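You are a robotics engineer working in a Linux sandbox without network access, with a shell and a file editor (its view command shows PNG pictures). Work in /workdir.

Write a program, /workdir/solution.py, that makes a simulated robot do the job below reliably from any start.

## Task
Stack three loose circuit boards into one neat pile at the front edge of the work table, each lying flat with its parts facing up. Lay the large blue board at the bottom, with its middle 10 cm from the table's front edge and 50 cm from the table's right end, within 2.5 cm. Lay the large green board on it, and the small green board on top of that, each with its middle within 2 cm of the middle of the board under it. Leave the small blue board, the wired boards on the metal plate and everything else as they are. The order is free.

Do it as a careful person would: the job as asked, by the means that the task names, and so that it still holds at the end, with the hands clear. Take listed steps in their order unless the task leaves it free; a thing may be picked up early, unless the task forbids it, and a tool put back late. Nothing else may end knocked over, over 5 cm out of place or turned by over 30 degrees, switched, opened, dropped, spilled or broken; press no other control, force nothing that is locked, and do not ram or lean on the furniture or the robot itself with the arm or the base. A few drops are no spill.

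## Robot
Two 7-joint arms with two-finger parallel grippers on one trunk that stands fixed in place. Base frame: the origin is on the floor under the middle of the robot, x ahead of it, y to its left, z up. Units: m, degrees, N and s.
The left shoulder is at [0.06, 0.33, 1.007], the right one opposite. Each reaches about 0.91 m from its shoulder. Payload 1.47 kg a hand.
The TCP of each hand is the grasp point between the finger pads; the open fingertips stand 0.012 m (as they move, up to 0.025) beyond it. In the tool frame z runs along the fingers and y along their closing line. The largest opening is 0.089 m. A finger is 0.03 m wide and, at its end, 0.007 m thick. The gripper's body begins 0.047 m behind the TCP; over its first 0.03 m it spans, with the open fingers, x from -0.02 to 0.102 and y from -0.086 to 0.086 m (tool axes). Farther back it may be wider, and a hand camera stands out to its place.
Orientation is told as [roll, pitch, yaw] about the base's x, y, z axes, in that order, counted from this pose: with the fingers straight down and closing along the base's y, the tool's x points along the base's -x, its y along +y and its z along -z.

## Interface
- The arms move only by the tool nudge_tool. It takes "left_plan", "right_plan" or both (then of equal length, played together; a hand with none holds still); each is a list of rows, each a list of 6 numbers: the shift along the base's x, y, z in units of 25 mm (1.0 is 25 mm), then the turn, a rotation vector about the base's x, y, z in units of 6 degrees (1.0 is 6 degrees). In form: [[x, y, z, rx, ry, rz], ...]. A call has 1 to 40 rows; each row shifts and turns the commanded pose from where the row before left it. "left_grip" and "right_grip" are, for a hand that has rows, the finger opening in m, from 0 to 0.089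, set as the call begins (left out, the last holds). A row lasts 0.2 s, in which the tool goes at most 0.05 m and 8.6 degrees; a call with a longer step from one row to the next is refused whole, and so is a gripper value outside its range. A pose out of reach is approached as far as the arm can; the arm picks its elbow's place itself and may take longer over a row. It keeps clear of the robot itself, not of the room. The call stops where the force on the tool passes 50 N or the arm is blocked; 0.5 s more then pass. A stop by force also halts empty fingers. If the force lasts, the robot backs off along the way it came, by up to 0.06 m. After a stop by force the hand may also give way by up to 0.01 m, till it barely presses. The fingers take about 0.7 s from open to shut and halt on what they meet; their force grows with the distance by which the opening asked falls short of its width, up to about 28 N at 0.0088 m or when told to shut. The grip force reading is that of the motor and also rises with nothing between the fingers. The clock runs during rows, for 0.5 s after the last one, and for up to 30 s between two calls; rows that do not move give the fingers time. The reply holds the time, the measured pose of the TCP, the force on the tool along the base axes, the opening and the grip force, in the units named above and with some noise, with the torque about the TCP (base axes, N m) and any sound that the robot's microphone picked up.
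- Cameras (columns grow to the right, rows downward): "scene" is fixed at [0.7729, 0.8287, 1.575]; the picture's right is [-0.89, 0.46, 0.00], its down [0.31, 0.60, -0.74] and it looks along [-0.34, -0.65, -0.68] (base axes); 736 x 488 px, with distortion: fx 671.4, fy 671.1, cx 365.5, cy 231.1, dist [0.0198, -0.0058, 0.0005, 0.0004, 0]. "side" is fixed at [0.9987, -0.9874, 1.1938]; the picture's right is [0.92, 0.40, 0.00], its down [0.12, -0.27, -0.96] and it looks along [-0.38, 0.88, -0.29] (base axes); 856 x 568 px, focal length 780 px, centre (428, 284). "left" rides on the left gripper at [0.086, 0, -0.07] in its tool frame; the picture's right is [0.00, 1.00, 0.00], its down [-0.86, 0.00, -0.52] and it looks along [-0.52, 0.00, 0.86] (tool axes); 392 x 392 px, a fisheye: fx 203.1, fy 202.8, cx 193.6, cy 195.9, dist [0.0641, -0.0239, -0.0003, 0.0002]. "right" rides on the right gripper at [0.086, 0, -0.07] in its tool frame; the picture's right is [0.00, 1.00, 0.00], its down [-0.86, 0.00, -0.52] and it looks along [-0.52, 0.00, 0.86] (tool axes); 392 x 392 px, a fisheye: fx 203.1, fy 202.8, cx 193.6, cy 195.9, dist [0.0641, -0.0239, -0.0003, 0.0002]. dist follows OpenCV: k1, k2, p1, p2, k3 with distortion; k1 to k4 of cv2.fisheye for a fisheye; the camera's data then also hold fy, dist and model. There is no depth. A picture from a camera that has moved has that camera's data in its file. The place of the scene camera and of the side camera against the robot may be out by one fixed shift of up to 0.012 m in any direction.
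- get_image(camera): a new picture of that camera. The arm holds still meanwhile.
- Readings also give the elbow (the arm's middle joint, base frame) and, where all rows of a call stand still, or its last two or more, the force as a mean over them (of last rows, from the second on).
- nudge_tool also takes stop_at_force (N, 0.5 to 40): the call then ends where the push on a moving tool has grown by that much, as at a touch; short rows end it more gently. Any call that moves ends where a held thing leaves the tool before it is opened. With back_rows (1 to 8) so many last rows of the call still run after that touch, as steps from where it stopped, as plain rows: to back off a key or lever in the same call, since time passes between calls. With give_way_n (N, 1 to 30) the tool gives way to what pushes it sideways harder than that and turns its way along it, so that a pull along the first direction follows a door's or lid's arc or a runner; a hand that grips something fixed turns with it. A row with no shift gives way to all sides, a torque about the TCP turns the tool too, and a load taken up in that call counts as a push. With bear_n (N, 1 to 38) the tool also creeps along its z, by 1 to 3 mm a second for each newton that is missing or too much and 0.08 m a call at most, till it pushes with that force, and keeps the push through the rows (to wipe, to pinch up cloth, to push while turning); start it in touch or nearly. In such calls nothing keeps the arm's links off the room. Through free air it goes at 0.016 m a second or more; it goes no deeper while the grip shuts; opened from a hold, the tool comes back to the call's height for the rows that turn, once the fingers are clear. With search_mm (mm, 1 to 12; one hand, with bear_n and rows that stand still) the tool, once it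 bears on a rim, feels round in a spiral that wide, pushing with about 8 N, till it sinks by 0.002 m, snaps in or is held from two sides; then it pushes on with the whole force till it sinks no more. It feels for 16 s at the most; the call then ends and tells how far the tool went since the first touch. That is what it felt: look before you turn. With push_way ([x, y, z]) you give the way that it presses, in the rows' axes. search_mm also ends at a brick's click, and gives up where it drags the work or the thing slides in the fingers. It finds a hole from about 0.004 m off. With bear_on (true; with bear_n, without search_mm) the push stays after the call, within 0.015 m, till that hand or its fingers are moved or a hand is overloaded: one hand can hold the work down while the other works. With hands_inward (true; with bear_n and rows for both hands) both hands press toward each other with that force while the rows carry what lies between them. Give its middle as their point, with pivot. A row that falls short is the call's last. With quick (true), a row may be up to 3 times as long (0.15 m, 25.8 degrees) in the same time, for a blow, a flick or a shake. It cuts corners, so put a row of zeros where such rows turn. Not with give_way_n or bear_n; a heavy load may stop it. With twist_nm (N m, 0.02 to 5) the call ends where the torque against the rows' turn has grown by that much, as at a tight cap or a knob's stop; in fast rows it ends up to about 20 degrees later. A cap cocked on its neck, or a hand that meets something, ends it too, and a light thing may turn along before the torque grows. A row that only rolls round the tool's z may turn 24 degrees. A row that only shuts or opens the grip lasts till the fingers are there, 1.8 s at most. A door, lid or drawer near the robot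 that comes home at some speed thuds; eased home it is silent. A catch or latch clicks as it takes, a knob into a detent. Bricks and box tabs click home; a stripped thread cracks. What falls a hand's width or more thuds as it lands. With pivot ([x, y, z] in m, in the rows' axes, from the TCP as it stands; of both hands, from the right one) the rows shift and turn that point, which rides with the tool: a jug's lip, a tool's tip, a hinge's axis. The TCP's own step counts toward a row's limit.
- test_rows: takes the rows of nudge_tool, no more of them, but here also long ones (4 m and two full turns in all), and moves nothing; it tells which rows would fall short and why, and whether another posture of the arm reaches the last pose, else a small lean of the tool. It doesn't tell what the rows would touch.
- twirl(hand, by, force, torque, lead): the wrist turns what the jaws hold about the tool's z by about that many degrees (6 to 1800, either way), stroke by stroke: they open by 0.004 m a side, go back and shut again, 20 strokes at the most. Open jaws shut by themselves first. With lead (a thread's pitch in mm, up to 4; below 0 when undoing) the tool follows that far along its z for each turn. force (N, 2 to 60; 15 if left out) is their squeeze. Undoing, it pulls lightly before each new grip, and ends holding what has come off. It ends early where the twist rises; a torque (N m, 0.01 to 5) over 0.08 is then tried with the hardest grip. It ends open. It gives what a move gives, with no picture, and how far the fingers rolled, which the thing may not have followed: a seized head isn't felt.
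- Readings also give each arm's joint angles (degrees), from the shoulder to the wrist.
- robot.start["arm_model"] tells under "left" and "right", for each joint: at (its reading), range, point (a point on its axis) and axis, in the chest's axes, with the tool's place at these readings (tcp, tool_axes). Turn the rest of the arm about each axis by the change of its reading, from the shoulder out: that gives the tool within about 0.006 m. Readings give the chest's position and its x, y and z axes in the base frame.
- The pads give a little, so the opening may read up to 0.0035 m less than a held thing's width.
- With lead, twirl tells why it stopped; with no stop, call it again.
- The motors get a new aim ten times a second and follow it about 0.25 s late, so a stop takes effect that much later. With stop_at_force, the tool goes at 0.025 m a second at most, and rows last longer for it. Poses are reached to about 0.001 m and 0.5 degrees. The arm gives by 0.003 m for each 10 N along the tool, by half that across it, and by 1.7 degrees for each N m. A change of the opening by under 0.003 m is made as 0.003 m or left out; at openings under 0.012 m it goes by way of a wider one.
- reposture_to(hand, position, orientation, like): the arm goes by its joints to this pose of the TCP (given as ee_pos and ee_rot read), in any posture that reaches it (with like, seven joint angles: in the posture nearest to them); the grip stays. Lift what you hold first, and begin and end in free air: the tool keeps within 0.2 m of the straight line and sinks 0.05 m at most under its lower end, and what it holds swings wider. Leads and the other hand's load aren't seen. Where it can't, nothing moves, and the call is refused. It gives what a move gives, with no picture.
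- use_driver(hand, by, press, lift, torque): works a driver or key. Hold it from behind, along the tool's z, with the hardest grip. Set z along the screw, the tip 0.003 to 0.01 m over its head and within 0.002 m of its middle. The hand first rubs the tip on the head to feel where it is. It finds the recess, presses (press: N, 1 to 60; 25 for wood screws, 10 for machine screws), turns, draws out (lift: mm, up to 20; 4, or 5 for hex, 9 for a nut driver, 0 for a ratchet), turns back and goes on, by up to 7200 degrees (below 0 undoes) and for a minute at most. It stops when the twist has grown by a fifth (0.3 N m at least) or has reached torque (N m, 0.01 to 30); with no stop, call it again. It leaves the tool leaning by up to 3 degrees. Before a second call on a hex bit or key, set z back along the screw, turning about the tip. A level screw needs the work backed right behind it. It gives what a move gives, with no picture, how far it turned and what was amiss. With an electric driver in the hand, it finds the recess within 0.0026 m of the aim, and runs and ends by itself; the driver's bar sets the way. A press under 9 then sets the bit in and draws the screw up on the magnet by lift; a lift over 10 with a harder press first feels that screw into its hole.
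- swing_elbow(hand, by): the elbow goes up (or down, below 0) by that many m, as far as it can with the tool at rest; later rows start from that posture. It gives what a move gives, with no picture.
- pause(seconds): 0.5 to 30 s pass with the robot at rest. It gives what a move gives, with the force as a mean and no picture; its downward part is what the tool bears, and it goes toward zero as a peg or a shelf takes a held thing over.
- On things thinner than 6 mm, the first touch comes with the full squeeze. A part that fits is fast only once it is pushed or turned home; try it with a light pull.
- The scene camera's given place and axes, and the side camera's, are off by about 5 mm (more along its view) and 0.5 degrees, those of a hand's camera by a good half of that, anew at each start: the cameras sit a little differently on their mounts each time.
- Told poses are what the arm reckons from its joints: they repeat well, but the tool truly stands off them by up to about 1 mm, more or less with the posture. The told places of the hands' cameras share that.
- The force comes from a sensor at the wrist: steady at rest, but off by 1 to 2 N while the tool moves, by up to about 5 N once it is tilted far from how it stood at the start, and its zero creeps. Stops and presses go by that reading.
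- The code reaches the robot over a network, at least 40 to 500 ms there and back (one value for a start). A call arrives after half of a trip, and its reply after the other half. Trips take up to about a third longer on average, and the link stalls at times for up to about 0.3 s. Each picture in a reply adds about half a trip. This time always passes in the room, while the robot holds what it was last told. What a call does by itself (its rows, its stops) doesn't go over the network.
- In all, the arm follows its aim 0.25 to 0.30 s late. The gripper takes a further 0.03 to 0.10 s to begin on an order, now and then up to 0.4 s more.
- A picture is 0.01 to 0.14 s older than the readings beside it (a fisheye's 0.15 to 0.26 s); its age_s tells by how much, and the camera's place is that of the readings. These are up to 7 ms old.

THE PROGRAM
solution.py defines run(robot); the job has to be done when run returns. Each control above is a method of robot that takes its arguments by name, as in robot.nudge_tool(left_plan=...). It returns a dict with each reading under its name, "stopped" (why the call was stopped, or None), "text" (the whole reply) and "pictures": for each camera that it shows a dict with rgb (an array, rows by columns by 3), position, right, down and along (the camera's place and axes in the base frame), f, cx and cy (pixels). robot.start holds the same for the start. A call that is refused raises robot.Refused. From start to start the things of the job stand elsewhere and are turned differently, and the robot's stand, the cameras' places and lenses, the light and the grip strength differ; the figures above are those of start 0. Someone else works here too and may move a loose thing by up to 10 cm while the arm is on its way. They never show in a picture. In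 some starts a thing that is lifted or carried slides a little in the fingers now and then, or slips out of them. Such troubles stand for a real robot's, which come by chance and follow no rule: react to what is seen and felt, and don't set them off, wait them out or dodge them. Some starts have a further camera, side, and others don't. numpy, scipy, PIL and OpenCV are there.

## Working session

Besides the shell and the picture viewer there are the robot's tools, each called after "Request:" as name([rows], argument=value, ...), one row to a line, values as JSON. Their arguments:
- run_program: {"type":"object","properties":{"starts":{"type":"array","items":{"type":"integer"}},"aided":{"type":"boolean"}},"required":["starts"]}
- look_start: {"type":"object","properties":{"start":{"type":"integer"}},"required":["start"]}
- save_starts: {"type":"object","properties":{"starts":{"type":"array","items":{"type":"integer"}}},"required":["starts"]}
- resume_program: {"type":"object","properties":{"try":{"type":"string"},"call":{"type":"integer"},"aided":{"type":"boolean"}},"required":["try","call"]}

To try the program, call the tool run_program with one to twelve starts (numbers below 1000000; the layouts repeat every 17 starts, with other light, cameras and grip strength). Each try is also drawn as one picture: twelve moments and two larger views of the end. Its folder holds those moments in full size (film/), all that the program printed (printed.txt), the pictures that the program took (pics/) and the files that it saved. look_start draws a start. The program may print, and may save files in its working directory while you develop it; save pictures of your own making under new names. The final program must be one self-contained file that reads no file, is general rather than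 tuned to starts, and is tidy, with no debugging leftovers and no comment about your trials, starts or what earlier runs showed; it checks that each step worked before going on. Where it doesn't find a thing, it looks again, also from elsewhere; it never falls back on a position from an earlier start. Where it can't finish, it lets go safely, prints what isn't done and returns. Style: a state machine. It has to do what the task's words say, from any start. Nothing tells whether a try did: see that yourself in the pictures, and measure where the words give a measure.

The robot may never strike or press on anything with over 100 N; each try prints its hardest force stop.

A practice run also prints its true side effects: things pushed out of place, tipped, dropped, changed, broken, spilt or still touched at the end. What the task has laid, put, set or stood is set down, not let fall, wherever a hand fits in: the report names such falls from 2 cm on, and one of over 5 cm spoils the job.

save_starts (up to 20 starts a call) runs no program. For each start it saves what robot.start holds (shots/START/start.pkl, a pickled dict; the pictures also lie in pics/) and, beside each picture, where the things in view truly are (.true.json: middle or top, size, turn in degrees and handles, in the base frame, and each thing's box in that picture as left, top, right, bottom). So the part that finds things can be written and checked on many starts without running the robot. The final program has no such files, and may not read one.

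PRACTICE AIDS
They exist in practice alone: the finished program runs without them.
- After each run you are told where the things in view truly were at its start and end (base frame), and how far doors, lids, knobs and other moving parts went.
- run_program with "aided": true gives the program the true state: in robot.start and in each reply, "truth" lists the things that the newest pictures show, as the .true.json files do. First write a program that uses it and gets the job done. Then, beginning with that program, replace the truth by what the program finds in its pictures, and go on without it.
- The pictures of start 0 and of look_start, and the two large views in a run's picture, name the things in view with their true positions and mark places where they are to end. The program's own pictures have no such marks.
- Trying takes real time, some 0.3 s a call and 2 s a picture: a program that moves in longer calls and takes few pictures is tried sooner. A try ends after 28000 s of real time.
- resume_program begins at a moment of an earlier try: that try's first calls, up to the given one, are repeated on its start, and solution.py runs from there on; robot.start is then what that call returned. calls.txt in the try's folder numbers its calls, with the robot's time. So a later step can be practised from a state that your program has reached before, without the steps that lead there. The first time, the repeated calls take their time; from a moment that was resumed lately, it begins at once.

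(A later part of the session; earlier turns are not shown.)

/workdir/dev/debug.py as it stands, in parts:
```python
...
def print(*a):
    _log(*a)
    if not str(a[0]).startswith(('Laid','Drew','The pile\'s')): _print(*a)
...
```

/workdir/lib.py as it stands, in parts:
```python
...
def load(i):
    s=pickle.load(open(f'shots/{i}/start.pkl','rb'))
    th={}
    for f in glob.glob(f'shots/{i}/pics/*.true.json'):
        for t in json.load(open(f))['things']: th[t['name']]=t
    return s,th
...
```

```bash
cd /workdir && sed -n 1,520p dev/part2.py
```

```text
# --------------------------------------------------------------------------------------- table

USUAL_TABLE_HEIGHT = 0.75       # a first guess, till a board has been seen from close by
PILE_PLACE = (0.10, 0.50)       # from the front edge and from the right end


class Table:
    """The work table, with a map of where it has been seen bare."""
    CELL = 0.005

    def __init__(self, corner):
        self.corner = corner
        cells = grid(np.arange(-0.05, 0.6, self.CELL), np.arange(-0.05, 1.1, self.CELL))
        self.points = corner.world(lifted(cells, 0.0))
        self.inside = np.all(cells > 0.005, axis=-1)
        self.bare = np.zeros(self.inside.shape, bool)
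        self.site = corner.carrying(Pose(lifted(PILE_PLACE, PLATE_TOP), np.eye(3)))

    def cells(self, points):
        """Column and row of the map at these points."""
        return np.round((self.corner.local(points) - self.corner.local(self.points[0, 0]))[..., :2] / self.CELL).astype(np.int32)

    def area(self, outline):
        return cv2.fillConvexPoly(np.zeros(self.bare.shape, np.uint8), self.cells(outline), 1) > 0

    def note_bare(self, view, outlines):
        """Add to the map what has the table's colour in a view, and what lies under these outlines."""
        colours, seen = view.colours(self.points)
        seen &= self.inside
        if seen.sum() > 100:
            shade = np.dstack([paleness(colours), np.log((colours[..., 1] + 6.0) / (colours[..., 0] + 6.0))])
            wood = np.all(np.abs(shade - np.median(shade[seen], axis=0)) < [0.55, 0.2], axis=-1)
            self.bare |= seen & (cv2.medianBlur(wood.astype(np.uint8), 3) > 0)
        for outline in outlines:
            self.bare |= self.area(outline)

    def clutter(self, outline):
        """The share of an outline that has not been seen bare."""
        area = self.area(outline) & self.inside
        return float((area & ~self.bare).sum() / max(area.sum(), 1))

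    def crowding(self, footprint, obstacles):
        """For each cell, how much would be in the way of a footprint laid around it."""
        blocked = np.where(self.inside, ~self.bare, 10.0)
        for outline in obstacles:
            blocked[self.area(outline)] = 10.0
        corners = self.cells(footprint) - self.cells(footprint.mean(axis=0))
        half = np.abs(corners).max()
        kernel = cv2.fillConvexPoly(np.zeros((2 * half + 1, 2 * half + 1)), corners + half, 1.0)
        return np.maximum(cv2.filter2D(blocked, -1, kernel, borderType=cv2.BORDER_REPLICATE), 0.0)

    def routes(self, start, toll):
        """The cost of sliding from start to each cell, and each cell's forerunner on that way."""
        index = np.arange(toll.size).reshape(toll.shape)
        pairs = [(index[:, :-1], index[:, 1:], 1.0), (index[:-1], index[1:], 1.0),
                 (index[:-1, :-1], index[1:, 1:], 1.414), (index[:-1, 1:], index[1:, :-1], 1.414)]
        tails, heads = (np.concatenate([pair[end].ravel() for pair in pairs]) for end in (0, 1))
        lengths = np.concatenate([np.full(pair[0].size, pair[2]) for pair in pairs])
        graph = coo_matrix((lengths * (1.0 + toll.flat[tails] + toll.flat[heads]), (tails, heads)), (toll.size,) * 2)
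        column, row = np.clip(self.cells(start), 0, np.array(toll.shape[::-1]) - 1)
        return dijkstra(graph, directed=False, indices=index[row, column], return_predecessors=True)


# ---------------------------------------------------------------------------------------- arms

DOWN = np.diag([-1.0, 1.0, -1.0])       # the tool's axes at roll, pitch and yaw 0
WIDE_OPEN, ASTRIDE = 0.089, 0.02        # openings to look past the fingers, and to come down on a ridge
SHUT_TIP = np.array([-0.015, 0.0, 0.024])       # the lower corner of the shut fingers when they lean


def tool_pose(at, heading, lean=0.0):
    """A pose of the tool with its camera towards heading, the fingers leaning out the same way."""
    return Pose(np.asarray(at, float), turn(heading + 180.0, lean) @ DOWN)


class Arm:
    def __init__(self, robot, side):
        self.robot, self.side, self.readings = robot, side, robot.start
        self.sign = 1.0 if side == "left" else -1.0
        self.shoulder = np.add(robot.start["chest position"], robot.start["arm_model"][side]["point"][0])
        self.rest = tool_pose(self.shoulder + [0.38, self.sign * 0.07, -0.02], 0.0)
        self.camera_shift = None

    @property
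    def pose(self):
        angles = Rotation.from_euler("xyz", self.readings[self.side + "_ee_rot"], degrees=True)
        return Pose(np.array(self.readings[self.side + "_ee_pos"]), angles.as_matrix() @ DOWN)

    @property
    def opening(self):
        return self.readings[self.side + "_width"]

    def bearing(self, place):
        return float(np.degrees(np.arctan2(place[1] - self.shoulder[1], place[0] - self.shoulder[0])))

    def twist(self, pose):
        """How far the wrist is turned from having its camera point away from the shoulder."""
        return unwrap(pose.yaw - self.bearing(pose.at), 0.0)

    def reaches(self, pose, spare=0.0):
        flange_to_shoulder = self.shoulder - pose.world([0.0, 0.0, -0.2468])
        along = flange_to_shoulder @ pose.axes[:, 2]
        aside = np.linalg.norm(flange_to_shoulder - along * pose.axes[:, 2]) - 0.076
        return np.hypot(along, aside) < 0.64 - spare and abs(self.twist(pose)) < 145.0

    def overlook(self, place, height):
        """A pose from which the camera looks down on a place, from as near as the arm gets."""
        heading = self.bearing(place)
        poses = [tool_pose(place + turn(heading) @ [-short, 0.0, height], heading, 31.0)
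                 for short in np.arange(0.08, 0.4, 0.01)]
        return next((pose for pose in poses if self.reaches(pose, 0.01)), poses[-1])

    def fingertip_on(self, point):
        """The most upright pose that sets the tip of the leaning, shut fingers on a point, or None."""
        for lean in (40.0, 45.0, 50.0, 55.0, 60.0):
            axes = tool_pose(point, self.bearing(point), lean).axes
            if self.reaches(Pose(point - axes @ SHUT_TIP, axes)):
                return Pose(point - axes @ SHUT_TIP, axes)
        return None

    def look(self):
        picture = self.robot.get_image(camera=self.side)["pictures"][self.side]
        shift = 0.0 if self.camera_shift is None else self.pose.axes @ self.camera_shift
        return View(picture, self.pose, self.opening, shift)

    def play(self, steps, opening=None, touch=None):
        """Run rows of shifts and turns; why they were stopped, or None."""
        rows = (np.asarray(steps, float) / [0.025, 0.025, 0.025, 6.0, 6.0, 6.0]).tolist()
        for first in range(0, len(rows), 40):
            call = {self.side + "_plan": rows[first:first + 40], self.side + "_grip": opening, "stop_at_force": touch}
            self.readings = self.robot.nudge_tool(**{key: value for key, value in call.items() if value is not None})
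            if self.readings["stopped"]:
                break
        return self.readings["stopped"]

    def slide(self, shifts, touch=None):
        return self.play(np.hstack([shifts, np.zeros((len(shifts), 3))]), touch=touch)

    def steps_to(self, target, stride):
        start = self.pose
        first, last = (Rotation.from_matrix(pose.axes @ DOWN).as_euler("xyz", degrees=True) for pose in (start, target))
        wrist = self.sign * self.readings[self.side + "_joint angles"][6]
        first[2] = unwrap(first[2], self.bearing(start.at) + 180.0 + wrist)
        last[2] = unwrap(last[2], self.bearing(target.at) + 180.0)
        count = int(max(np.linalg.norm(target.at - start.at) / stride, np.abs(last - first).sum() / 8.0)) + 1
        turns = Rotation.from_euler("xyz", np.linspace(first, last, count + 1), degrees=True)
        return np.hstack([np.tile((target.at - start.at) / count, (count, 1)),
                          (turns[1:] * turns[:-1].inv()).as_rotvec(degrees=True)])

    def move(self, target, opening=None, stride=0.035, touch=None):
        """Go straight to a pose and check that the tool got there."""
        stopped = self.play(np.vstack([self.steps_to(target, stride), np.zeros((1, 6))]), opening, touch)
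        miss = target.relative(self.pose)
        if stopped or np.linalg.norm(miss.at) > 0.008 or Rotation.from_matrix(miss.axes).magnitude() > 0.08:
            raise Trouble(stopped or f"the {self.side} hand fell short of its pose")

    def rise_to(self, height):
        if self.pose.at[2] < height - 0.005:
            self.play(self.steps_to(self.pose.raised(height - self.pose.at[2]), 0.012))

    def feel_down_to(self, height, force):
        """Creep down until the tool touches something; whether it did."""
        depth = max(self.pose.at[2] - height, 0.002)
        return bool(self.play(self.steps_to(self.pose.raised(-depth), 0.001), touch=force))

    def grip(self, opening):
        self.play(np.zeros((1, 6)), opening)


# ------------------------------------------------------------------------------- state machine

class State(Enum):
    SURVEY = auto()
    DECIDE = auto()
    SEARCH = auto()
    CALIBRATE = auto()
    MEASURE_TABLE = auto()
    INSPECT = auto()
    DRAW = auto()
    PICK = auto()
    CARRY = auto()
    SET_DOWN = auto()
    RECOVER = auto()
    FINISH = auto()


@dataclass
class Plan:
    """How to take a board and where to lay it."""
    arm: Arm
    ridge: Ridge
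    hold: Pose          # the tool in the board's frame
    target: Pose


class Stacker:
    MOST_STEPS = 300
    MOST_TROUBLES = 24
    TURNS_IN_PILE = {                       # against what lies under the board, each with a cost
        BLUE: {0.0: 0.0, 180.0: 0.0, 90.0: 3.0, 270.0: 3.0},
        GREEN: {0.0: 0.0, 180.0: 0.5, 90.0: 5.0, 270.0: 5.0},
        SMALL: {0.0: 0.3, 180.0: 0.3, 90.0: 0.0, 270.0: 0.0}}

    def __init__(self, robot):
        self.robot = robot
        self.arms = [Arm(robot, "left"), Arm(robot, "right")]
        self.busy = self.arms[0]            # the arm that may be away from its rest
        self.table = None
        self.table_height = USUAL_TABLE_HEIGHT
        self.poses = {}                     # where each board was last seen
        self.fresh = set()                  # boards seen from close by since anything was touched
        self.laid = set()                   # boards that were set down on the pile and met it at the right height
        self.lifted = []                    # the boards in the order in which they were last lifted
        self.board = BLUE                   # the board being worked on
        self.parking = False                # whether that board only has to get out of the way
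        self.plan = None
        self.holding = False
        self.placings = Counter()
        self.troubles = 0

    def run(self):
        state = State.SURVEY
        for _ in range(self.MOST_STEPS):
            if state is State.FINISH:
                break
            try:
                state = getattr(self, state.name.lower())()
            except (Trouble, self.robot.Refused) as trouble:
                print(f"{state.name}, {self.board.name}: {trouble}")
                self.troubles += 1
                state = State.RECOVER if self.troubles <= self.MOST_TROUBLES else State.FINISH
        self.finish()

    # ---- states

    def survey(self):
        for arm in self.arms:
            arm.move(arm.rest, WIDE_OPEN)
        view = self.scene_view()
        for board in PILE:
            self.look_far(view, board, lifted((0.75, 0.0), self.table_height), 0.6)
        return State.DECIDE

    def decide(self):
        if not self.poses:
            return State.SEARCH
        if any(arm.camera_shift is None for arm in self.arms):
            return State.CALIBRATE
        if self.table is None:
            return State.MEASURE_TABLE
        due = next((board for board in PILE if not self.in_place(board)), None)
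        if due is None:
            self.board = SMALL
            return State.FINISH if SMALL in self.fresh else State.INSPECT
        self.board, self.parking = self.first_to_move(due)
        if self.board not in self.poses:
            return State.SEARCH
        if self.board not in self.fresh:
            return State.INSPECT
        self.plan = self.plan_move(self.poses[self.board], self.targets())
        return State.PICK if self.plan else State.DRAW

    def search(self):
        """Look for the board from one place after another."""
        for distance, aside, arm in product((0.68, 0.9), (-0.2, 0.05), self.arms):
            place = lifted(arm.shoulder + [distance, arm.sign * aside, 0.0], self.table_height)
            self.travel(arm, arm.overlook(place, 0.22), WIDE_OPEN)
            if self.look_far(arm.look(), self.board, place, 0.35):
                return State.DECIDE
        self.move_to_rest()
        if self.look_far(self.scene_view(), self.board, lifted((0.75, 0.0), self.table_height), 0.6):
            return State.DECIDE
        print(f"The {self.board.name} is nowhere to be seen.")
        return State.FINISH

    def calibrate(self):
        """Find how far a hand's camera sits off its told place, from two opposite views of a board."""
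        arm = next(arm for arm in self.arms if arm.camera_shift is None)
        self.board = min(self.poses, key=lambda board: apart(self.poses[board].at, arm.shoulder))
        place = self.poses[self.board].at
        heading, distance = arm.bearing(place), min(apart(place, arm.shoulder) - 0.08, 0.66)
        spot = lifted(arm.shoulder + turn(heading) @ [distance, 0.0, 0.0], place[2] + 0.11)
        sightings = []
        for twist in (-90.0, 90.0):
            self.travel(arm, tool_pose(spot, heading + twist), 0.0)
            if not self.look_close(arm.look(), self.board):
                del self.poses[self.board]
                return State.SEARCH
            sightings.append((arm.pose.axes, self.poses[self.board].at))
        (first_axes, first), (second_axes, second) = sightings
        if apart(first, second) > 0.016:
            raise Trouble("it has moved between two looks")
        arm.camera_shift = np.append(np.linalg.solve((first_axes - second_axes)[:2, :2], (second - first)[:2]), 0.0)
        self.poses[self.board].at = first + first_axes @ arm.camera_shift
        self.table_height = (first[2] + second[2]) / 2 - PLATE_TOP
        return State.DECIDE

    def measure_table(self):
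        """Find the front edge and the right end, each in two views from above the table."""
        left, right = self.arms
        views = []
        for arm, x, y in ((left, 0.6, 0.25), (right, 0.6, -0.3), (right, 0.62, -0.45),
                          (right, 0.68, -0.38), (right, 0.52, -0.55), (right, 0.52, -0.15)):
            self.travel(arm, tool_pose((x, y, self.table_height + 0.2), 0.0, 12.0), WIDE_OPEN)
            views.append(arm.look())
            front = find_edge(views, Pose(lifted((0.55, 0.0), self.table_height), np.eye(3)), 0.3, 0.5)
            end = front and find_edge(views, front.carrying(Pose(np.array([0.12, -0.5, 0.0]), turn(90.0))), 0.35, 0.11)
            if end:
                self.table = Table(Pose(front.world([0.0, front.local(end.at)[1], 0.0]), front.axes))
                for view in views:
                    self.table.note_bare(view, [])
                print(f"The pile's place is at {self.table.site.at[:2].round(3)}.")
                return State.DECIDE
        print("The table's front edge and right end are nowhere to be seen.")
        return State.FINISH

    def inspect(self):
        """Look at the board, and at the others around it, from close by."""
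        for height, aside in ((0.11, 0.0), (0.13, 0.05), (0.13, -0.05)):
            place = self.poses[self.board].at + [0.0, aside, 0.0]
            arm = self.nearest_arm(place)
            self.travel(arm, arm.overlook(place, height), WIDE_OPEN)
            view = arm.look()
            if self.look_close(view, self.board):
                self.fresh.add(self.board)
                if apart(self.poses[self.board].at, place) > 0.06:
                    self.fresh.remove(self.board)
                self.look_around(view)
                return State.DECIDE
        del self.poses[self.board]
        return State.SEARCH

    def draw(self):
        """Slide the board under a fingertip to where it can be picked up."""
        arm = self.nearest_arm(self.poses[self.board].at)
        spot = self.drawing_spot(arm)
        touch = arm.fingertip_on(self.poses[self.board].world(spot))
        route = self.drawing_route(arm, touch)
        self.fresh.clear()
        self.travel(arm, touch.raised(0.06), 0.0)
        arm.move(touch.raised(0.016), touch=6.0)
        if not arm.feel_down_to(touch.at[2] - 0.008, 3.0):
            raise Trouble("the fingertip found nothing")
        self.follow(arm)
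        if apart(self.poses[self.board].world(spot), arm.pose.world(SHUT_TIP)) > 0.012:
            raise Trouble("it is no longer under the fingertip")
        start = arm.pose.at
        arm.slide([-0.0015 * UP])
        stopped = arm.slide(np.diff(route, axis=0), touch=12.0)
        self.poses[self.board].at += lifted(arm.pose.at - start, 0.0)
        if stopped:
            raise Trouble("it has met something")
        print(f"Drew the {self.board.name} by {apart(arm.pose.at, start):.2f} m.")
        return State.INSPECT

    def pick(self):
        """Come down astride the ridge till the fingertips touch, and pinch it."""
        arm, ridge = self.plan.arm, self.plan.ridge
        self.fresh.clear()
        self.travel(arm, self.grasp_pose().raised(0.05), ASTRIDE)
        self.follow(arm)
        grasp = self.grasp_pose()
        arm.move(grasp.raised(0.018))
        if not arm.feel_down_to(grasp.at[2] - 0.012, 2.5):
            raise Trouble("the fingertips found nothing")
        self.follow(arm)
        along, across, down = arm.pose.local(self.grasp_pose().at)
        if abs(along) > 0.008 or abs(across) > (ASTRIDE - ridge.width) / 2 or down > 0.011:
            raise Trouble("its ridge is not between the fingers")
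        plate_height = arm.pose.at[2] - self.plan.hold.at[2]
        arm.slide([ridge.hover * UP])
        arm.grip(0.0)
        self.laid.discard(self.board)
        self.check_grip()
        if not any(self.lies_on(self.board, other) for other in PILE):
            self.table_height = plate_height - PLATE_TOP
        self.lifted = [board for board in self.lifted if board is not self.board] + [self.board]
        return State.CARRY

    def carry(self):
        """Lift the board just clear of the others and bring it over its place, turning it last."""
        arm, start = self.plan.arm, self.poses[self.board]
        self.note_hold()
        self.carry_to(Pose(start.at, turn(start.yaw)))
        way = self.plan.target.at - start.at
        if np.linalg.norm(way) > 0.17:
            halt = self.plan.target.at - 0.14 * way / np.linalg.norm(way)
            self.carry_to(Pose(halt, turn(start.yaw + arm.bearing(halt) - arm.bearing(start.at))))
        view = self.carry_to(self.plan.target)
        if not self.parking:
            self.look_around(view)
            if not all(self.in_place(board) for board in PILE[:PILE.index(self.board)]):
                print(f"The pile has moved; putting the {self.board.name} back.")
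                self.plan.target, self.parking = Pose(start.at, turn(start.yaw)), True
                self.carry_to(self.plan.target)
        return State.SET_DOWN

    def set_down(self):
        """Make up for any slide in the fingers, and lower the board till it rests."""
        self.hold_above(self.plan.target)
        too_high = self.let_go(self.height_in_pile(self.board) if not self.parking else self.table_height + PLATE_TOP)
        if not self.parking:
            self.placings[self.board] += 1
            self.laid.add(self.board)
            if abs(too_high) > 0.007:
                self.laid -= set(PILE[max(PILE.index(self.board) - (too_high < 0), 0):])
                raise Trouble("it did not come to rest at the right height")
        print(f"Laid the {self.board.name} down at {self.poses[self.board].at[:2].round(3)}.")
        return State.INSPECT

    def recover(self):
        if self.holding:
            self.let_go(self.table_height + PLATE_TOP)
        self.busy.rise_to(self.table_height + 0.1)
        self.fresh.clear()
        return State.INSPECT if self.table and self.board in self.poses else State.DECIDE

    def finish(self):
        try:
            if self.holding:
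                self.let_go(self.table_height + PLATE_TOP)
            self.move_to_rest()
        except (Trouble, self.robot.Refused) as trouble:
            print(f"The hands could not go back to rest: {trouble}")
        undone = [board.name for board in PILE if not self.in_place(board, strict=False)]
        print(f"Not in place: {', '.join(undone)}." if undone else "The three boards are stacked.")

    # ---- seeing

    def scene_view(self):
        return View(self.robot.get_image(camera="scene")["pictures"]["scene"])

    def look_far(self, view, board, centre, reach):
        pose = find(view, board, centre + PLATE_TOP * UP, reach)
        if pose:
            self.poses[board] = pose
        return pose

    def look_close(self, view, board):
        """Find a board near its last place, at whatever height it has come to lie."""
        last, covers = self.poses[board], self.covers(board)
        pose = track(view, board, last, covers)
        for height in (last.at[2], *(self.table_height + np.array([PLATE_TOP, 0.016, 0.028]))):
            pose = pose or find(view, board, lifted(last.at, height), 0.15, covers)
        if pose:
            self.poses[board] = pose
        return pose

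    def look_around(self, view):
        """Bring the other boards that show in a view up to date."""
        for board in sorted(set(self.poses) - {self.board}, key=lambda board: -self.poses[board].at[2]):
            last, covers = self.poses[board], self.covers(board)
            if apart(last.at, self.poses[self.board].at) > 0.15:
                continue
            pose = track(view, board, last, covers)
            stray = stray_plate(view, board, last, covers) if covers and not pose else None
            if pose and not (covers and apart(pose.at, last.at) < 0.005):
                self.poses[board] = pose
            elif stray is not None:
                last.at = last.at + (stray - last.at) / 2
        if self.table:
            self.table.note_bare(view, [board.outline(self.poses[board], 0.004) for board in self.fresh])

    def follow(self, arm):
        """Check from the hand's present place that the board is still where it was."""
        last = self.poses[self.board]
        pose = track(arm.look(), self.board, last)
        if pose is None or apart(pose.at, last.at) > 0.012 or abs(unwrap(pose.yaw - last.yaw, 0.0)) > 10.0:
            raise Trouble("it is no longer where it was")
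        self.poses[self.board] = pose

    # ---- planning

    def lies_on(self, upper, lower):
        """Whether two boards overlap with that one on top; in doubt, the one lifted later is."""
        if upper is lower or upper not in self.poses or lower not in self.poses:
            return False
        shared = overlap(upper.outline(self.poses[upper], -0.002), lower.outline(self.poses[lower], -0.002))
        if shared is None:
            return False
        rank = {board: place for place, board in enumerate(self.lifted, 1)}
        gap = self.poses[upper].height_at(shared) - self.poses[lower].height_at(shared)
        return gap + 0.005 * np.sign(rank.get(upper, 0) - rank.get(lower, 0)) > 0.0

    def covers(self, board):
        return [(other, self.poses[other]) for other in PILE if self.lies_on(other, board)]

    def height_in_pile(self, board):
        return self.table_height + PLATE_TOP + sum(below.seat[2] + PLATE_TOP for below in PILE[:PILE.index(board)])

    def seat(self, board):
        """Where a board belongs: on the table's site, or on the parts of the board under it."""
        if board is BLUE:
            return Pose(lifted(self.table.site.at, self.height_in_pile(board)), self.table.site.axes)
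        base = PILE[PILE.index(board) - 1]
        return Pose(lifted(self.poses[base].world(base.seat), self.height_in_pile(board)), turn(self.poses[base].yaw))

    def in_place(self, board, strict=True):
        """Whether a board lies flat where it belongs; with much to spare while that is worth a new try."""
        level = PILE.index(board)
        if board not in self.laid or any(needed not in self.poses for needed in PILE[:level + 1]):
            return False
        pose, below = self.poses[board], self.poses[PILE[level - 1]] if level else self.table.site
        if strict and self.placings[board] < 3 and not self.covers(board):
            return apart(pose.at, self.seat(board).at) < 0.008 and pose.tilt < 7.0
        return apart(pose.at, below.at) < 0.017 and pose.tilt < 12.0

    def first_to_move(self, due):
        """The board to move so that the due one gets to its place, and whether it is only in the way."""
        site = BLUE.outline(self.table.site, 0.015)
        intruders = [board for board in PILE[PILE.index(due) + 1:]
                     if board in self.poses and overlap(board.outline(self.poses[board]), site) is not None]
        board = intruders[0] if intruders else due
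        for _ in PILE:
            board = next((other for other in PILE if self.lies_on(other, board)), board)
        return board, bool(intruders) or board is not due

    def others(self, margin=0.0):
```

```bash
cd /workdir && sed -n 520,660p dev/part2.py; cat dev/debug.py; cat build.sh; ls runs
```

```text
    def others(self, margin=0.0):
        return [board.outline(pose, margin) for board, pose in self.poses.items() if board is not self.board]

    def targets(self):
        """The poses in which the board may be laid down, each with a cost."""
        if self.parking:
            pose = self.poses[self.board]
            crowding = self.table.crowding(self.board.outline(pose, 0.025),
                                           self.others() + [BLUE.outline(self.table.site, 0.02)])
            places, costs = self.table.points[::5, ::5].reshape(-1, 3), crowding[::5, ::5].ravel()
            return [(Pose(place + PLATE_TOP * UP, turn(pose.yaw + by)), cost / 5 + 10 * apart(place, pose.at))
                    for place, cost in zip(places, costs) if cost < 20 for by in (0.0, 180.0)]
        return [(self.seat(self.board).carrying(Pose(np.zeros(3), turn(by))), cost)
                for by, cost in self.TURNS_IN_PILE[self.board].items()]

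    def plan_move(self, pose, targets, spare=0.0):
        """The easiest way for one arm to take the board at that pose to one of the targets, or None."""
        neighbours = [(board.outline(other), other.at[2] + board.top - 0.008
                       if self.lies_on(self.board, board) and not spare else np.inf)
                      for board, other in self.poses.items() if board is not self.board]
        options = []
        for arm, ridge, side in product(self.arms, self.board.ridges, (90.0, -90.0)):
            hold = Pose(np.array([ridge.x, ridge.y, ridge.floor + fingertip(ASTRIDE)]), turn(side) @ DOWN)
            grasp = pose.levelled().carrying(hold)
            if not (arm.reaches(grasp, spare) and arm.reaches(grasp.raised(0.05), spare)):
                continue
            fingers = grasp.world(lifted(rectangle(0.018 + spare, ASTRIDE / 2 + 0.013 + spare), 0.0))
            tips = grasp.at[2] - fingertip(ASTRIDE)
            if any(top > tips and overlap(fingers, outline) is not None for outline, top in neighbours):
                continue
            body = grasp.world(lifted(rectangle(0.065, 0.05) + [0.045, 0.0], 0.0))
            effort = 3.0 * self.table.clutter(body) + 200.0 * ridge.floor + 5.0 * apart(grasp.at, arm.shoulder)
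            for target, cost in targets:
                release = target.carrying(hold)
                if arm.reaches(release) and arm.reaches(release.raised(0.03)):
                    turning = abs(arm.twist(release) - arm.twist(grasp)) + abs(arm.twist(grasp)) / 2
                    options.append((cost + effort + turning / 150.0, Plan(arm, ridge, hold, target)))
        return min(options, key=lambda option: option[0])[1] if options else None

    def grasp_pose(self):
        return self.poses[self.board].levelled().carrying(self.plan.hold)

    def drawing_spot(self, arm):
        """The point of the board to set the fingertip on: its usual spot, or one nearer to the arm."""
        pose = self.poses[self.board]
        toward = lifted(pose.local(arm.shoulder), 0.0)
        for nearer in np.arange(0.0, min(self.board.half) - 0.007, 0.005):
            spot = lifted(self.board.spot, 0.0) + nearer * toward / np.linalg.norm(toward)
            if arm.fingertip_on(pose.world(spot)):
                return spot
        raise Trouble("it lies out of reach")

    def drawing_route(self, arm, touch):
        """The cheapest way for the board's middle, round what is in the way, to a place to pick it from."""
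        pose, targets = self.poses[self.board], self.targets()
        points = self.table.points.reshape(-1, 3)
        crowding = self.table.crowding(self.board.outline(pose, 0.01), self.others())
        distances = np.linalg.norm((self.table.points - arm.shoulder)[..., :2], axis=-1)
        too_far = distances > max(apart(pose.at, arm.shoulder) + 0.005, 0.8)
        costs, before = self.table.routes(pose.at, 0.1 * crowding + 100.0 * too_far)
        in_the_way = [] if self.board is BLUE else [BLUE.outline(self.table.site, 0.015)]
        costs += 2.0 * self.table.crowding(self.board.outline(pose, 0.015), self.others() + in_the_way).ravel()
        for cell in np.argsort(costs)[:6000:2]:
            if before[cell] >= 0 and self.plan_move(Pose(lifted(points[cell], pose.at[2]), pose.axes), targets, 0.012):
                route = [cell]
                while before[route[-1]] >= 0:
                    route.append(before[route[-1]])
                return gaussian_filter1d(points[route[::-1]], 1.5, axis=0, mode="nearest")
        raise Trouble("there is no free way to draw it along")

    # ---- moving

    def nearest_arm(self, place):
        return min(self.arms, key=lambda arm: apart(place, arm.shoulder) - 0.05 * (arm is self.busy))

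    def travel(self, arm, pose, opening):
        """Bring an empty hand to a pose above the table, with the other one at rest."""
        if arm is not self.busy:
            self.move_to_rest()
            self.busy = arm
        arm.rise_to(self.table_height + 0.08)
        arm.move(pose, opening)

    def move_to_rest(self):
        self.travel(self.busy, self.busy.rest, WIDE_OPEN)

    def check_grip(self):
        self.holding = 0.002 < self.plan.arm.opening < 0.014
        if not self.holding:
            raise Trouble("it is not in the fingers")

    def note_hold(self):
        """Take from the board's seen pose how it sits in the fingers; how deep it sits was felt."""
        hold, ridge = self.poses[self.board].levelled().relative(self.plan.arm.pose), self.plan.ridge
        self.plan.hold = Pose(lifted(hold.at, ridge.floor + ridge.hover + fingertip(0.0)), hold.axes)

    def hold_above(self, pose):
        """Bring the held board above a pose, just clear of the other boards."""
        arm = self.plan.arm
        others = [board for board in self.poses if board is not self.board]
        tallest = max((sum(PLATE_TOP + board.top for board in others if board is top or self.lies_on(top, board))
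                       for top in others), default=0.0)
        height = self.table_height + max(tallest, 0.012) + 0.008 + PLATE_TOP
        try:
            arm.move(Pose(lifted(pose.at, height), pose.axes).carrying(self.plan.hold), stride=0.015)
        finally:
            self.poses[self.board] = arm.pose.carrying(self.plan.hold.inverse())
            self.check_grip()

    def carry_to(self, pose):
        """Bring the held board above a pose and see how it sits in the fingers there."""
        self.hold_above(pose)
        view = self.plan.arm.look()
        seen = track(view, self.board, self.poses[self.board])
        if seen:
            self.poses[self.board] = seen
            self.note_hold()
        return view

    def let_go(self, expected):
        """Lower the held board till it rests, and open; how far above the expected height it came to rest."""
        arm = self.plan.arm
        lowest = self.table_height + fingertip(0.0) - 0.006
        for force in (2.0, 2.5):
            arm.feel_down_to(lowest, force)
            self.poses[self.board] = arm.pose.carrying(self.plan.hold.inverse())
            if self.poses[self.board].at[2] < expected + 0.004:
                break
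        self.check_grip()
        arm.grip(self.plan.ridge.width + 0.009)
        self.holding = False
        arm.rise_to(arm.pose.at[2] + 0.05)
        return self.poses[self.board].at[2] - expected


def run(robot):
    Stacker(robot).run()


# ======== DEBUG
import pickle as _pk
def _log(*a):
    with open('log.txt','a') as f: _print(*a,file=f)
_print=print
def print(*a):
    _log(*a)
    if not str(a[0]).startswith(('Laid','Drew','The pile\'s')): _print(*a)
_T={}; _N={'video board':BLUE,'sound board':GREEN,'serial board':SMALL}; _cnt=[0]; _S=[None]; _state=['']
class _R:
    def __init__(s,r): s.r=r; s.start=r.start; s.Refused=r.Refused; s.note(r.start)
    def note(s,rep):
        for t in rep.get('truth',[]) or []: _T[t['name']]=t
        return rep
    def nudge_tool(s,**k):
        rep=s.note(s.r.nudge_tool(**k)); h='left' if 'left_plan' in k else 'right'
        if True: _log('   ',round(rep['time_s'],1),h[0],len(k[h+'_plan']),rep[h+'_ee_pos'],rep[h+'_ee_rot'],rep[h+'_ft_force'],rep[h+'_width'],[round(v) for v in rep[h+'_joint angles']],(rep['stopped'] or '')[:120])
        return rep
    def __getattr__(s,n):
        f=getattr(s.r,n); return lambda **k: s.note(f(**k))
_VERBOSE=False
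_look=Arm.look
def _look2(s):
    v=_look(s); _cnt[0]+=1; S=_S[0]
    _pk.dump(dict(pic=v.picture,truth=dict(_T),last={k:x for k,x in s.readings.items() if k not in('pictures','truth')},shift=s.camera_shift,
        poses={b.name:(p.at.copy(),p.axes.copy()) for b,p in S.poses.items()},board=S.board.name,height=S.table_height),open(f'p{_cnt[0]:02d}_{s.side}_{_state[0]}.pkl','wb'))
    return v
Arm.look=_look2
def _wrap(name):
    f=getattr(Stacker,name)
    def g(s):
        _S[0]=s; _state[0]=name
        try: return f(s)
        finally:
            if name!='decide':
                out=''
                for n,b in _N.items():
                    if b in s.poses and (b is s.board or name=='finish'):
                        p=s.poses[b]; out+=' %s %s y%.0f t%.1f'%(n[:3],p.at.round(3),p.yaw,p.tilt)
                        if n in _T: t=_T[n]; out+=' | err %s true t%s z%s'%(np.round(1e3*(p.at[:2]-t['centre'][:2])),t['tilt'],t['foot_top_z'])
                if name=='calibrate': out+=' shift %s h %.4f'%([None if a.camera_shift is None else np.round(1e3*a.camera_shift[:2],1).tolist() for a in s.arms],s.table_height)
                _log('  [%s %s p%d %.0fs]'%(name,s.busy.side[0],_cnt[0],s.busy.readings['time_s'])+out)
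    setattr(Stacker,name,g)
for _s in State: _wrap(_s.name.lower())
_lg=Stacker.let_go
def _lg2(s,e):
    r=_lg(s,e); _log('  rest %s %.1f table %.4f'%(s.board.name,1e3*r,s.table_height)); return r
Stacker.let_go=_lg2
def run(robot):
    Stacker(_R(robot)).run()
#!/bin/bash
cd /workdir; cat dev/part1.py dev/part2.py "$@" > solution.py; python -c "import solution"
002_start0
003_start14
006_start0
006_start14
007_start1
007_start14
007_start2
007_start3
007_start4
007_start5
007_start6
007_start7
008_start10
008_start11
008_start12
008_start13
008_start15
008_start16
008_start8
008_start9
```

```bash
cd /workdir && for d in runs/007* runs/008*; do echo "$d: $(grep '\[finish' $d/log.txt | sed 's/\[finish[^]]*\]//' )"; done; ls runs/008_start9 | head -50; ls shots/0; cat shots/0/pics/*scene*.true.json | head -c 2500
```

```text
runs/007_start1:    vid [0.7   0.    0.764] y0 t0.2 | err [-1. -1.] true t0 z[0.76, 0.773] sou [ 0.7   -0.     0.776] y0 t0.9 | err [0. 1.] true t0 z[0.772, 0.786] ser [0.706 0.002 0.789] y-178 t0.4 | err [-1.  1.] true t0 z[0.782, 0.789]
runs/007_start14:    vid [0.702 0.    0.766] y0 t0.5 | err [-0.  1.] true t0 z[0.76, 0.773] sou [ 0.699 -0.     0.776] y1 t0.4 | err [-2.  1.] true t0 z[0.772, 0.786] ser [ 0.701 -0.001  0.791] y89 t4.0 | err [-2.  1.] true t0 z[0.782, 0.789]
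runs/007_start2:    vid [ 0.702 -0.051  0.762] y-180 t0.5 | err [ 2. -0.] true t0 z[0.76, 0.773] sou [ 0.704 -0.051  0.77 ] y1 t0.7 | err [ 2. -0.] true t0 z[0.772, 0.786] ser [ 0.71  -0.051  0.783] y-179 t0.8 | err [2. 1.] true t0 z[0.782, 0.789]
runs/007_start3:    vid [ 0.599 -0.057  0.764] y-1 t0.4 | err [ 2. -1.] true t0 z[0.76, 0.773] sou [ 0.601 -0.055  0.775] y-1 t0.8 | err [ 1. -1.] true t0 z[0.772, 0.786] ser [ 0.608 -0.055  0.788] y179 t1.1 | err [-0.  1.] true t0 z[0.782, 0.789]
runs/007_start4:    vid [ 0.599 -0.051  0.762] y-179 t0.3 | err [-0.  1.] true t0 z[0.76, 0.773] sou [ 0.6   -0.05   0.773] y1 t1.6 | err [0. 1.] true t0 z[0.772, 0.786] ser [ 0.605 -0.052  0.785] y90 t1.1 | err [0. 1.] true t0 z[0.782, 0.789]
runs/007_start5:    vid [ 0.648 -0.051  0.762] y0 t0.7 | err [-0. -1.] true t0 z[0.76, 0.773] sou [ 0.645 -0.053  0.779] y0 t0.7 | err [-2. -1.] true t0 z[0.772, 0.786] ser [ 0.646 -0.055  0.79 ] y-90 t1.4 | err [-3. -1.] true t0 z[0.782, 0.789]
runs/007_start6:    vid [ 0.647 -0.001  0.762] y-180 t0.2 | err [-2.  0.] true t0 z[0.76, 0.773] sou [ 0.649 -0.001  0.772] y-180 t0.7 | err [ 1. -0.] true t0 z[0.772, 0.786] ser [ 0.644 -0.     0.786] y-90 t4.1 | err [ 0. -0.] true t0 z[0.782, 0.789]
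runs/007_start7:    vid [ 0.603 -0.057  0.76 ] y0 t0.3 | err [ 3. -2.] true t0 z[0.76, 0.773] sou [ 0.605 -0.058  0.773] y0 t1.1 | err [ 2. -2.] true t0 z[0.772, 0.786] ser [ 0.613 -0.059  0.784] y90 t0.8 | err [ 2. -1.] true t2 z[0.781, 0.791]
runs/008_start10:    vid [0.65  0.049 0.758] y180 t0.1 | err [ 2. -3.] true t0 z[0.76, 0.773] sou [0.653 0.047 0.77 ] y180 t0.6 | err [ 2. -3.] true t0 z[0.772, 0.786] ser [0.643 0.051 0.783] y-89 t1.4 | err [ 2. -2.] true t1 z[0.782, 0.79]
runs/008_start11:    vid [0.655 0.049 0.759] y-0 t0.4 | err [ 3. -2.] true t0 z[0.76, 0.773] sou [0.655 0.049 0.775] y-1 t0.1 | err [-1.  0.] true t0 z[0.772, 0.786] ser [0.659 0.047 0.786] y-90 t0.1 | err [-1.  0.] true t0 z[0.782, 0.789]
runs/008_start12:    vid [0.699 0.001 0.764] y0 t0.1 | err [-2.  0.] true t0 z[0.76, 0.773] sou [0.702 0.002 0.772] y-179 t1.9 | err [2. 2.] true t0 z[0.772, 0.786] ser [0.7   0.005 0.786] y179 t0.0 | err [2. 3.] true t0 z[0.782, 0.789]
runs/008_start13:    vid [ 0.603 -0.003  0.76 ] y-180 t0.6 | err [ 2. -1.] true t0 z[0.76, 0.773] sou [0.608 0.001 0.773] y177 t1.1 | err [6. 2.] true t0 z[0.772, 0.786] ser [ 0.598 -0.002  0.786] y0 t0.2 | err [3. 2.] true t5 z[0.779, 0.792]
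runs/008_start15:    vid [0.603 0.051 0.76 ] y179 t0.2 | err [3. 0.] true t0 z[0.76, 0.773] sou [0.606 0.051 0.772] y179 t0.4 | err [ 3. -0.] true t0 z[0.772, 0.786] ser [0.606 0.053 0.785] y179 t0.2 | err [2. 0.] true t0 z[0.782, 0.789]
runs/008_start16:    vid [0.6   0.001 0.761] y180 t0.2 | err [ 0. -0.] true t0 z[0.76, 0.773] sou [ 0.6   -0.     0.779] y-180 t0.1 | err [-0. -1.] true t0 z[0.772, 0.786] ser [0.594 0.001 0.793] y-89 t4.3 | err [-2. -0.] true t0 z[0.782, 0.789]
runs/008_start8:    vid [ 0.647 -0.001  0.761] y1 t0.7 | err [0. 0.] true t0 z[0.76, 0.773] sou [0.649 0.    0.771] y-179 t0.8 | err [3. 1.] true t0 z[0.772, 0.786] ser [0.646 0.002 0.785] y91 t0.1 | err [3. 2.] true t0 z[0.782, 0.789]
runs/008_start9:    vid [ 0.655 -0.001  0.759] y-1 t0.3 | err [ 3. -2.] true t0 z[0.76, 0.773] sou [0.657 0.001 0.774] y-1 t1.0 | err [2. 2.] true t0 z[0.772, 0.786] ser [0.661 0.003 0.787] y-89 t0.0 | err [0. 0.] true t5 z[0.778, 0.793]
calls.txt
film
film.png
log.txt
p01_left_calibrate.pkl
p02_left_calibrate.pkl
p03_right_calibrate.pkl
p04_right_calibrate.pkl
p05_left_measure_table.pkl
p06_right_measure_table.pkl
p07_right_measure_table.pkl
p08_left_inspect.pkl
p09_left_pick.pkl
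p10_left_pick.pkl
p11_left_carry.pkl
p12_left_carry.pkl
p13_left_carry.pkl
p14_left_inspect.pkl
p15_right_inspect.pkl
p16_right_pick.pkl
p17_right_inspect.pkl
p18_right_inspect.pkl
p19_right_pick.pkl
p20_right_pick.pkl
p21_right_carry.pkl
p22_right_carry.pkl
p23_right_carry.pkl
p24_right_inspect.pkl
p25_right_inspect.pkl
p26_right_draw.pkl
p27_right_inspect.pkl
p28_right_pick.pkl
p29_right_pick.pkl
p30_right_carry.pkl
p31_right_carry.pkl
p32_right_inspect.pkl
pics
printed.txt
solution.py
pics
start.pkl
{"time_s": 0.0, "things": [{"name": "video board", "centre": [0.716, 0.29, 0.767], "size": [0.1, 0.099, 0.013], "yaw": 121.0, "tilt": 0, "foot_top_z": [0.76, 0.773], "box": [161, 384, 264, 474]}, {"name": "work table", "centre": [0.994, 0.4, 0.38], "size": [1.7, 0.888, 0.76], "yaw": -90.0, "tilt": 0, "foot_top_z": [0.0, 0.76], "box": [-29, 127, 388, 492]}, {"name": "sound board", "centre": [0.722, -0.168, 0.767], "size": [0.1, 0.099, 0.013], "yaw": -107.0, "tilt": 0, "foot_top_z": [0.76, 0.773], "box": [97, 206, 158, 252]}, {"name": "serial board", "centre": [0.8, -0.02, 0.764], "size": [0.07, 0.06, 0.007], "yaw": -80.0, "tilt": 0, "foot_top_z": [0.76, 0.767], "box": [76, 278, 128, 320]}]}
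```

```bash
cd /workdir && cat > dev/rel.py <<'E'
import sys,glob,pickle,numpy as np
for d in sorted(sum([glob.glob('/workdir/runs/'+p) for p in sys.argv[1:]],[])):
    fs=sorted(glob.glob(d+'/p*.pkl'))
    if not fs: continue
    D=pickle.load(open(fs[-1],'rb')); T=D['truth']
    if not T: continue
    def rel(a,b):
        a,b=T[a],T[b]; y=np.radians(b['yaw']); v=np.array(a['centre'][:2])-b['centre'][:2]
        return np.round(1e3*np.array([v[0]*np.cos(y)+v[1]*np.sin(y),-v[0]*np.sin(y)+v[1]*np.cos(y)])), round((a['yaw']-b['yaw']+45)%360-45), a['tilt'], a['foot_top_z']
    print(d[14:], 'green',*rel('sound board','video board'),' small',*rel('serial board','sound board'), 'gyaw',T['sound board']['yaw'], round(np.degrees(np.arctan2(D['poses']['large green board'][1][1,0],D['poses']['large green board'][1][0,0]))), 'syaw',T['serial board']['yaw'], round(np.degrees(np.arctan2(D['poses']['small green board'][1][1,0],D['poses']['small green board'][1][0,0]))))
E
python dev/rel.py '006*' '007*' '008*'
```

```text
006_start0 green [-3. -1.] -1 0 [0.772, 0.786]  small [ 6. -2.] 90 0 [0.782, 0.789] gyaw 178.0 178 syaw -92.0 -92
006_start14 green [ 2. -1.] 0 0 [0.772, 0.786]  small [150.  -1.] 89 0 [0.76, 0.767] gyaw 0.0 0 syaw 89.0 89
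007_start1 green [-1. -2.] 0 0 [0.772, 0.786]  small [7. 2.] 182 0 [0.782, 0.789] gyaw 0.0 0 syaw -178.0 180
007_start14 green [-1.  0.] 1 0 [0.772, 0.786]  small [ 2. -1.] 89 0 [0.782, 0.789] gyaw 1.0 0 syaw 90.0 91
007_start2 green [-2. -0.] 181 0 [0.772, 0.786]  small [ 6. -1.] 180 0 [0.782, 0.789] gyaw 1.0 1 syaw -179.0 -179
007_start3 green [3. 2.] 0 0 [0.772, 0.786]  small [ 8. -2.] 180 0 [0.782, 0.789] gyaw -1.0 -1 syaw 179.0 179
007_start4 green [-1. -1.] 181 0 [0.772, 0.786]  small [ 5. -2.] 89 0 [0.782, 0.789] gyaw 1.0 1 syaw 90.0 91
007_start5 green [-1. -2.] -1 0 [0.772, 0.786]  small [ 2. -2.] 270 0 [0.782, 0.789] gyaw 0.0 0 syaw -90.0 -90
007_start6 green [ 1. -0.] 0 0 [0.772, 0.786]  small [ 4. -1.] 90 0 [0.782, 0.789] gyaw -180.0 -180 syaw -90.0 -90
007_start7 green [ 3. -1.] 1 0 [0.772, 0.786]  small [ 8. -2.] 89 2 [0.781, 0.791] gyaw 1.0 1 syaw 90.0 90
008_start10 green [-3.  2.] 0 0 [0.772, 0.786]  small [10. -3.] 91 1 [0.782, 0.79] gyaw 180.0 180 syaw -89.0 -90
008_start11 green [ 4. -2.] 0 0 [0.772, 0.786]  small [ 4. -2.] 270 0 [0.782, 0.789] gyaw 0.0 -1 syaw -90.0 -91
008_start12 green [-1. -1.] 179 0 [0.772, 0.786]  small [ 2. -2.] 0 0 [0.782, 0.789] gyaw -180.0 -179 syaw 180.0 -179
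008_start13 green [-1. -1.] -2 0 [0.772, 0.786]  small [7. 3.] 182 5 [0.779, 0.792] gyaw 178.0 177 syaw 0.0 -3
008_start15 green [-3. -0.] 0 0 [0.772, 0.786]  small [-1. -2.] 0 0 [0.782, 0.789] gyaw 179.0 179 syaw 179.0 179
008_start16 green [ 0. -0.] 0 0 [0.772, 0.786]  small [ 4. -0.] 91 0 [0.782, 0.789] gyaw -180.0 -180 syaw -89.0 -90
008_start8 green [-1.  0.] 180 0 [0.772, 0.786]  small [ 3. -1.] 270 0 [0.782, 0.789] gyaw -179.0 -179 syaw 91.0 91
008_start9 green [ 3. -2.] 1 0 [0.772, 0.786]  small [6. 4.] 271 5 [0.778, 0.793] gyaw 0.0 -1 syaw -89.0 -91
```

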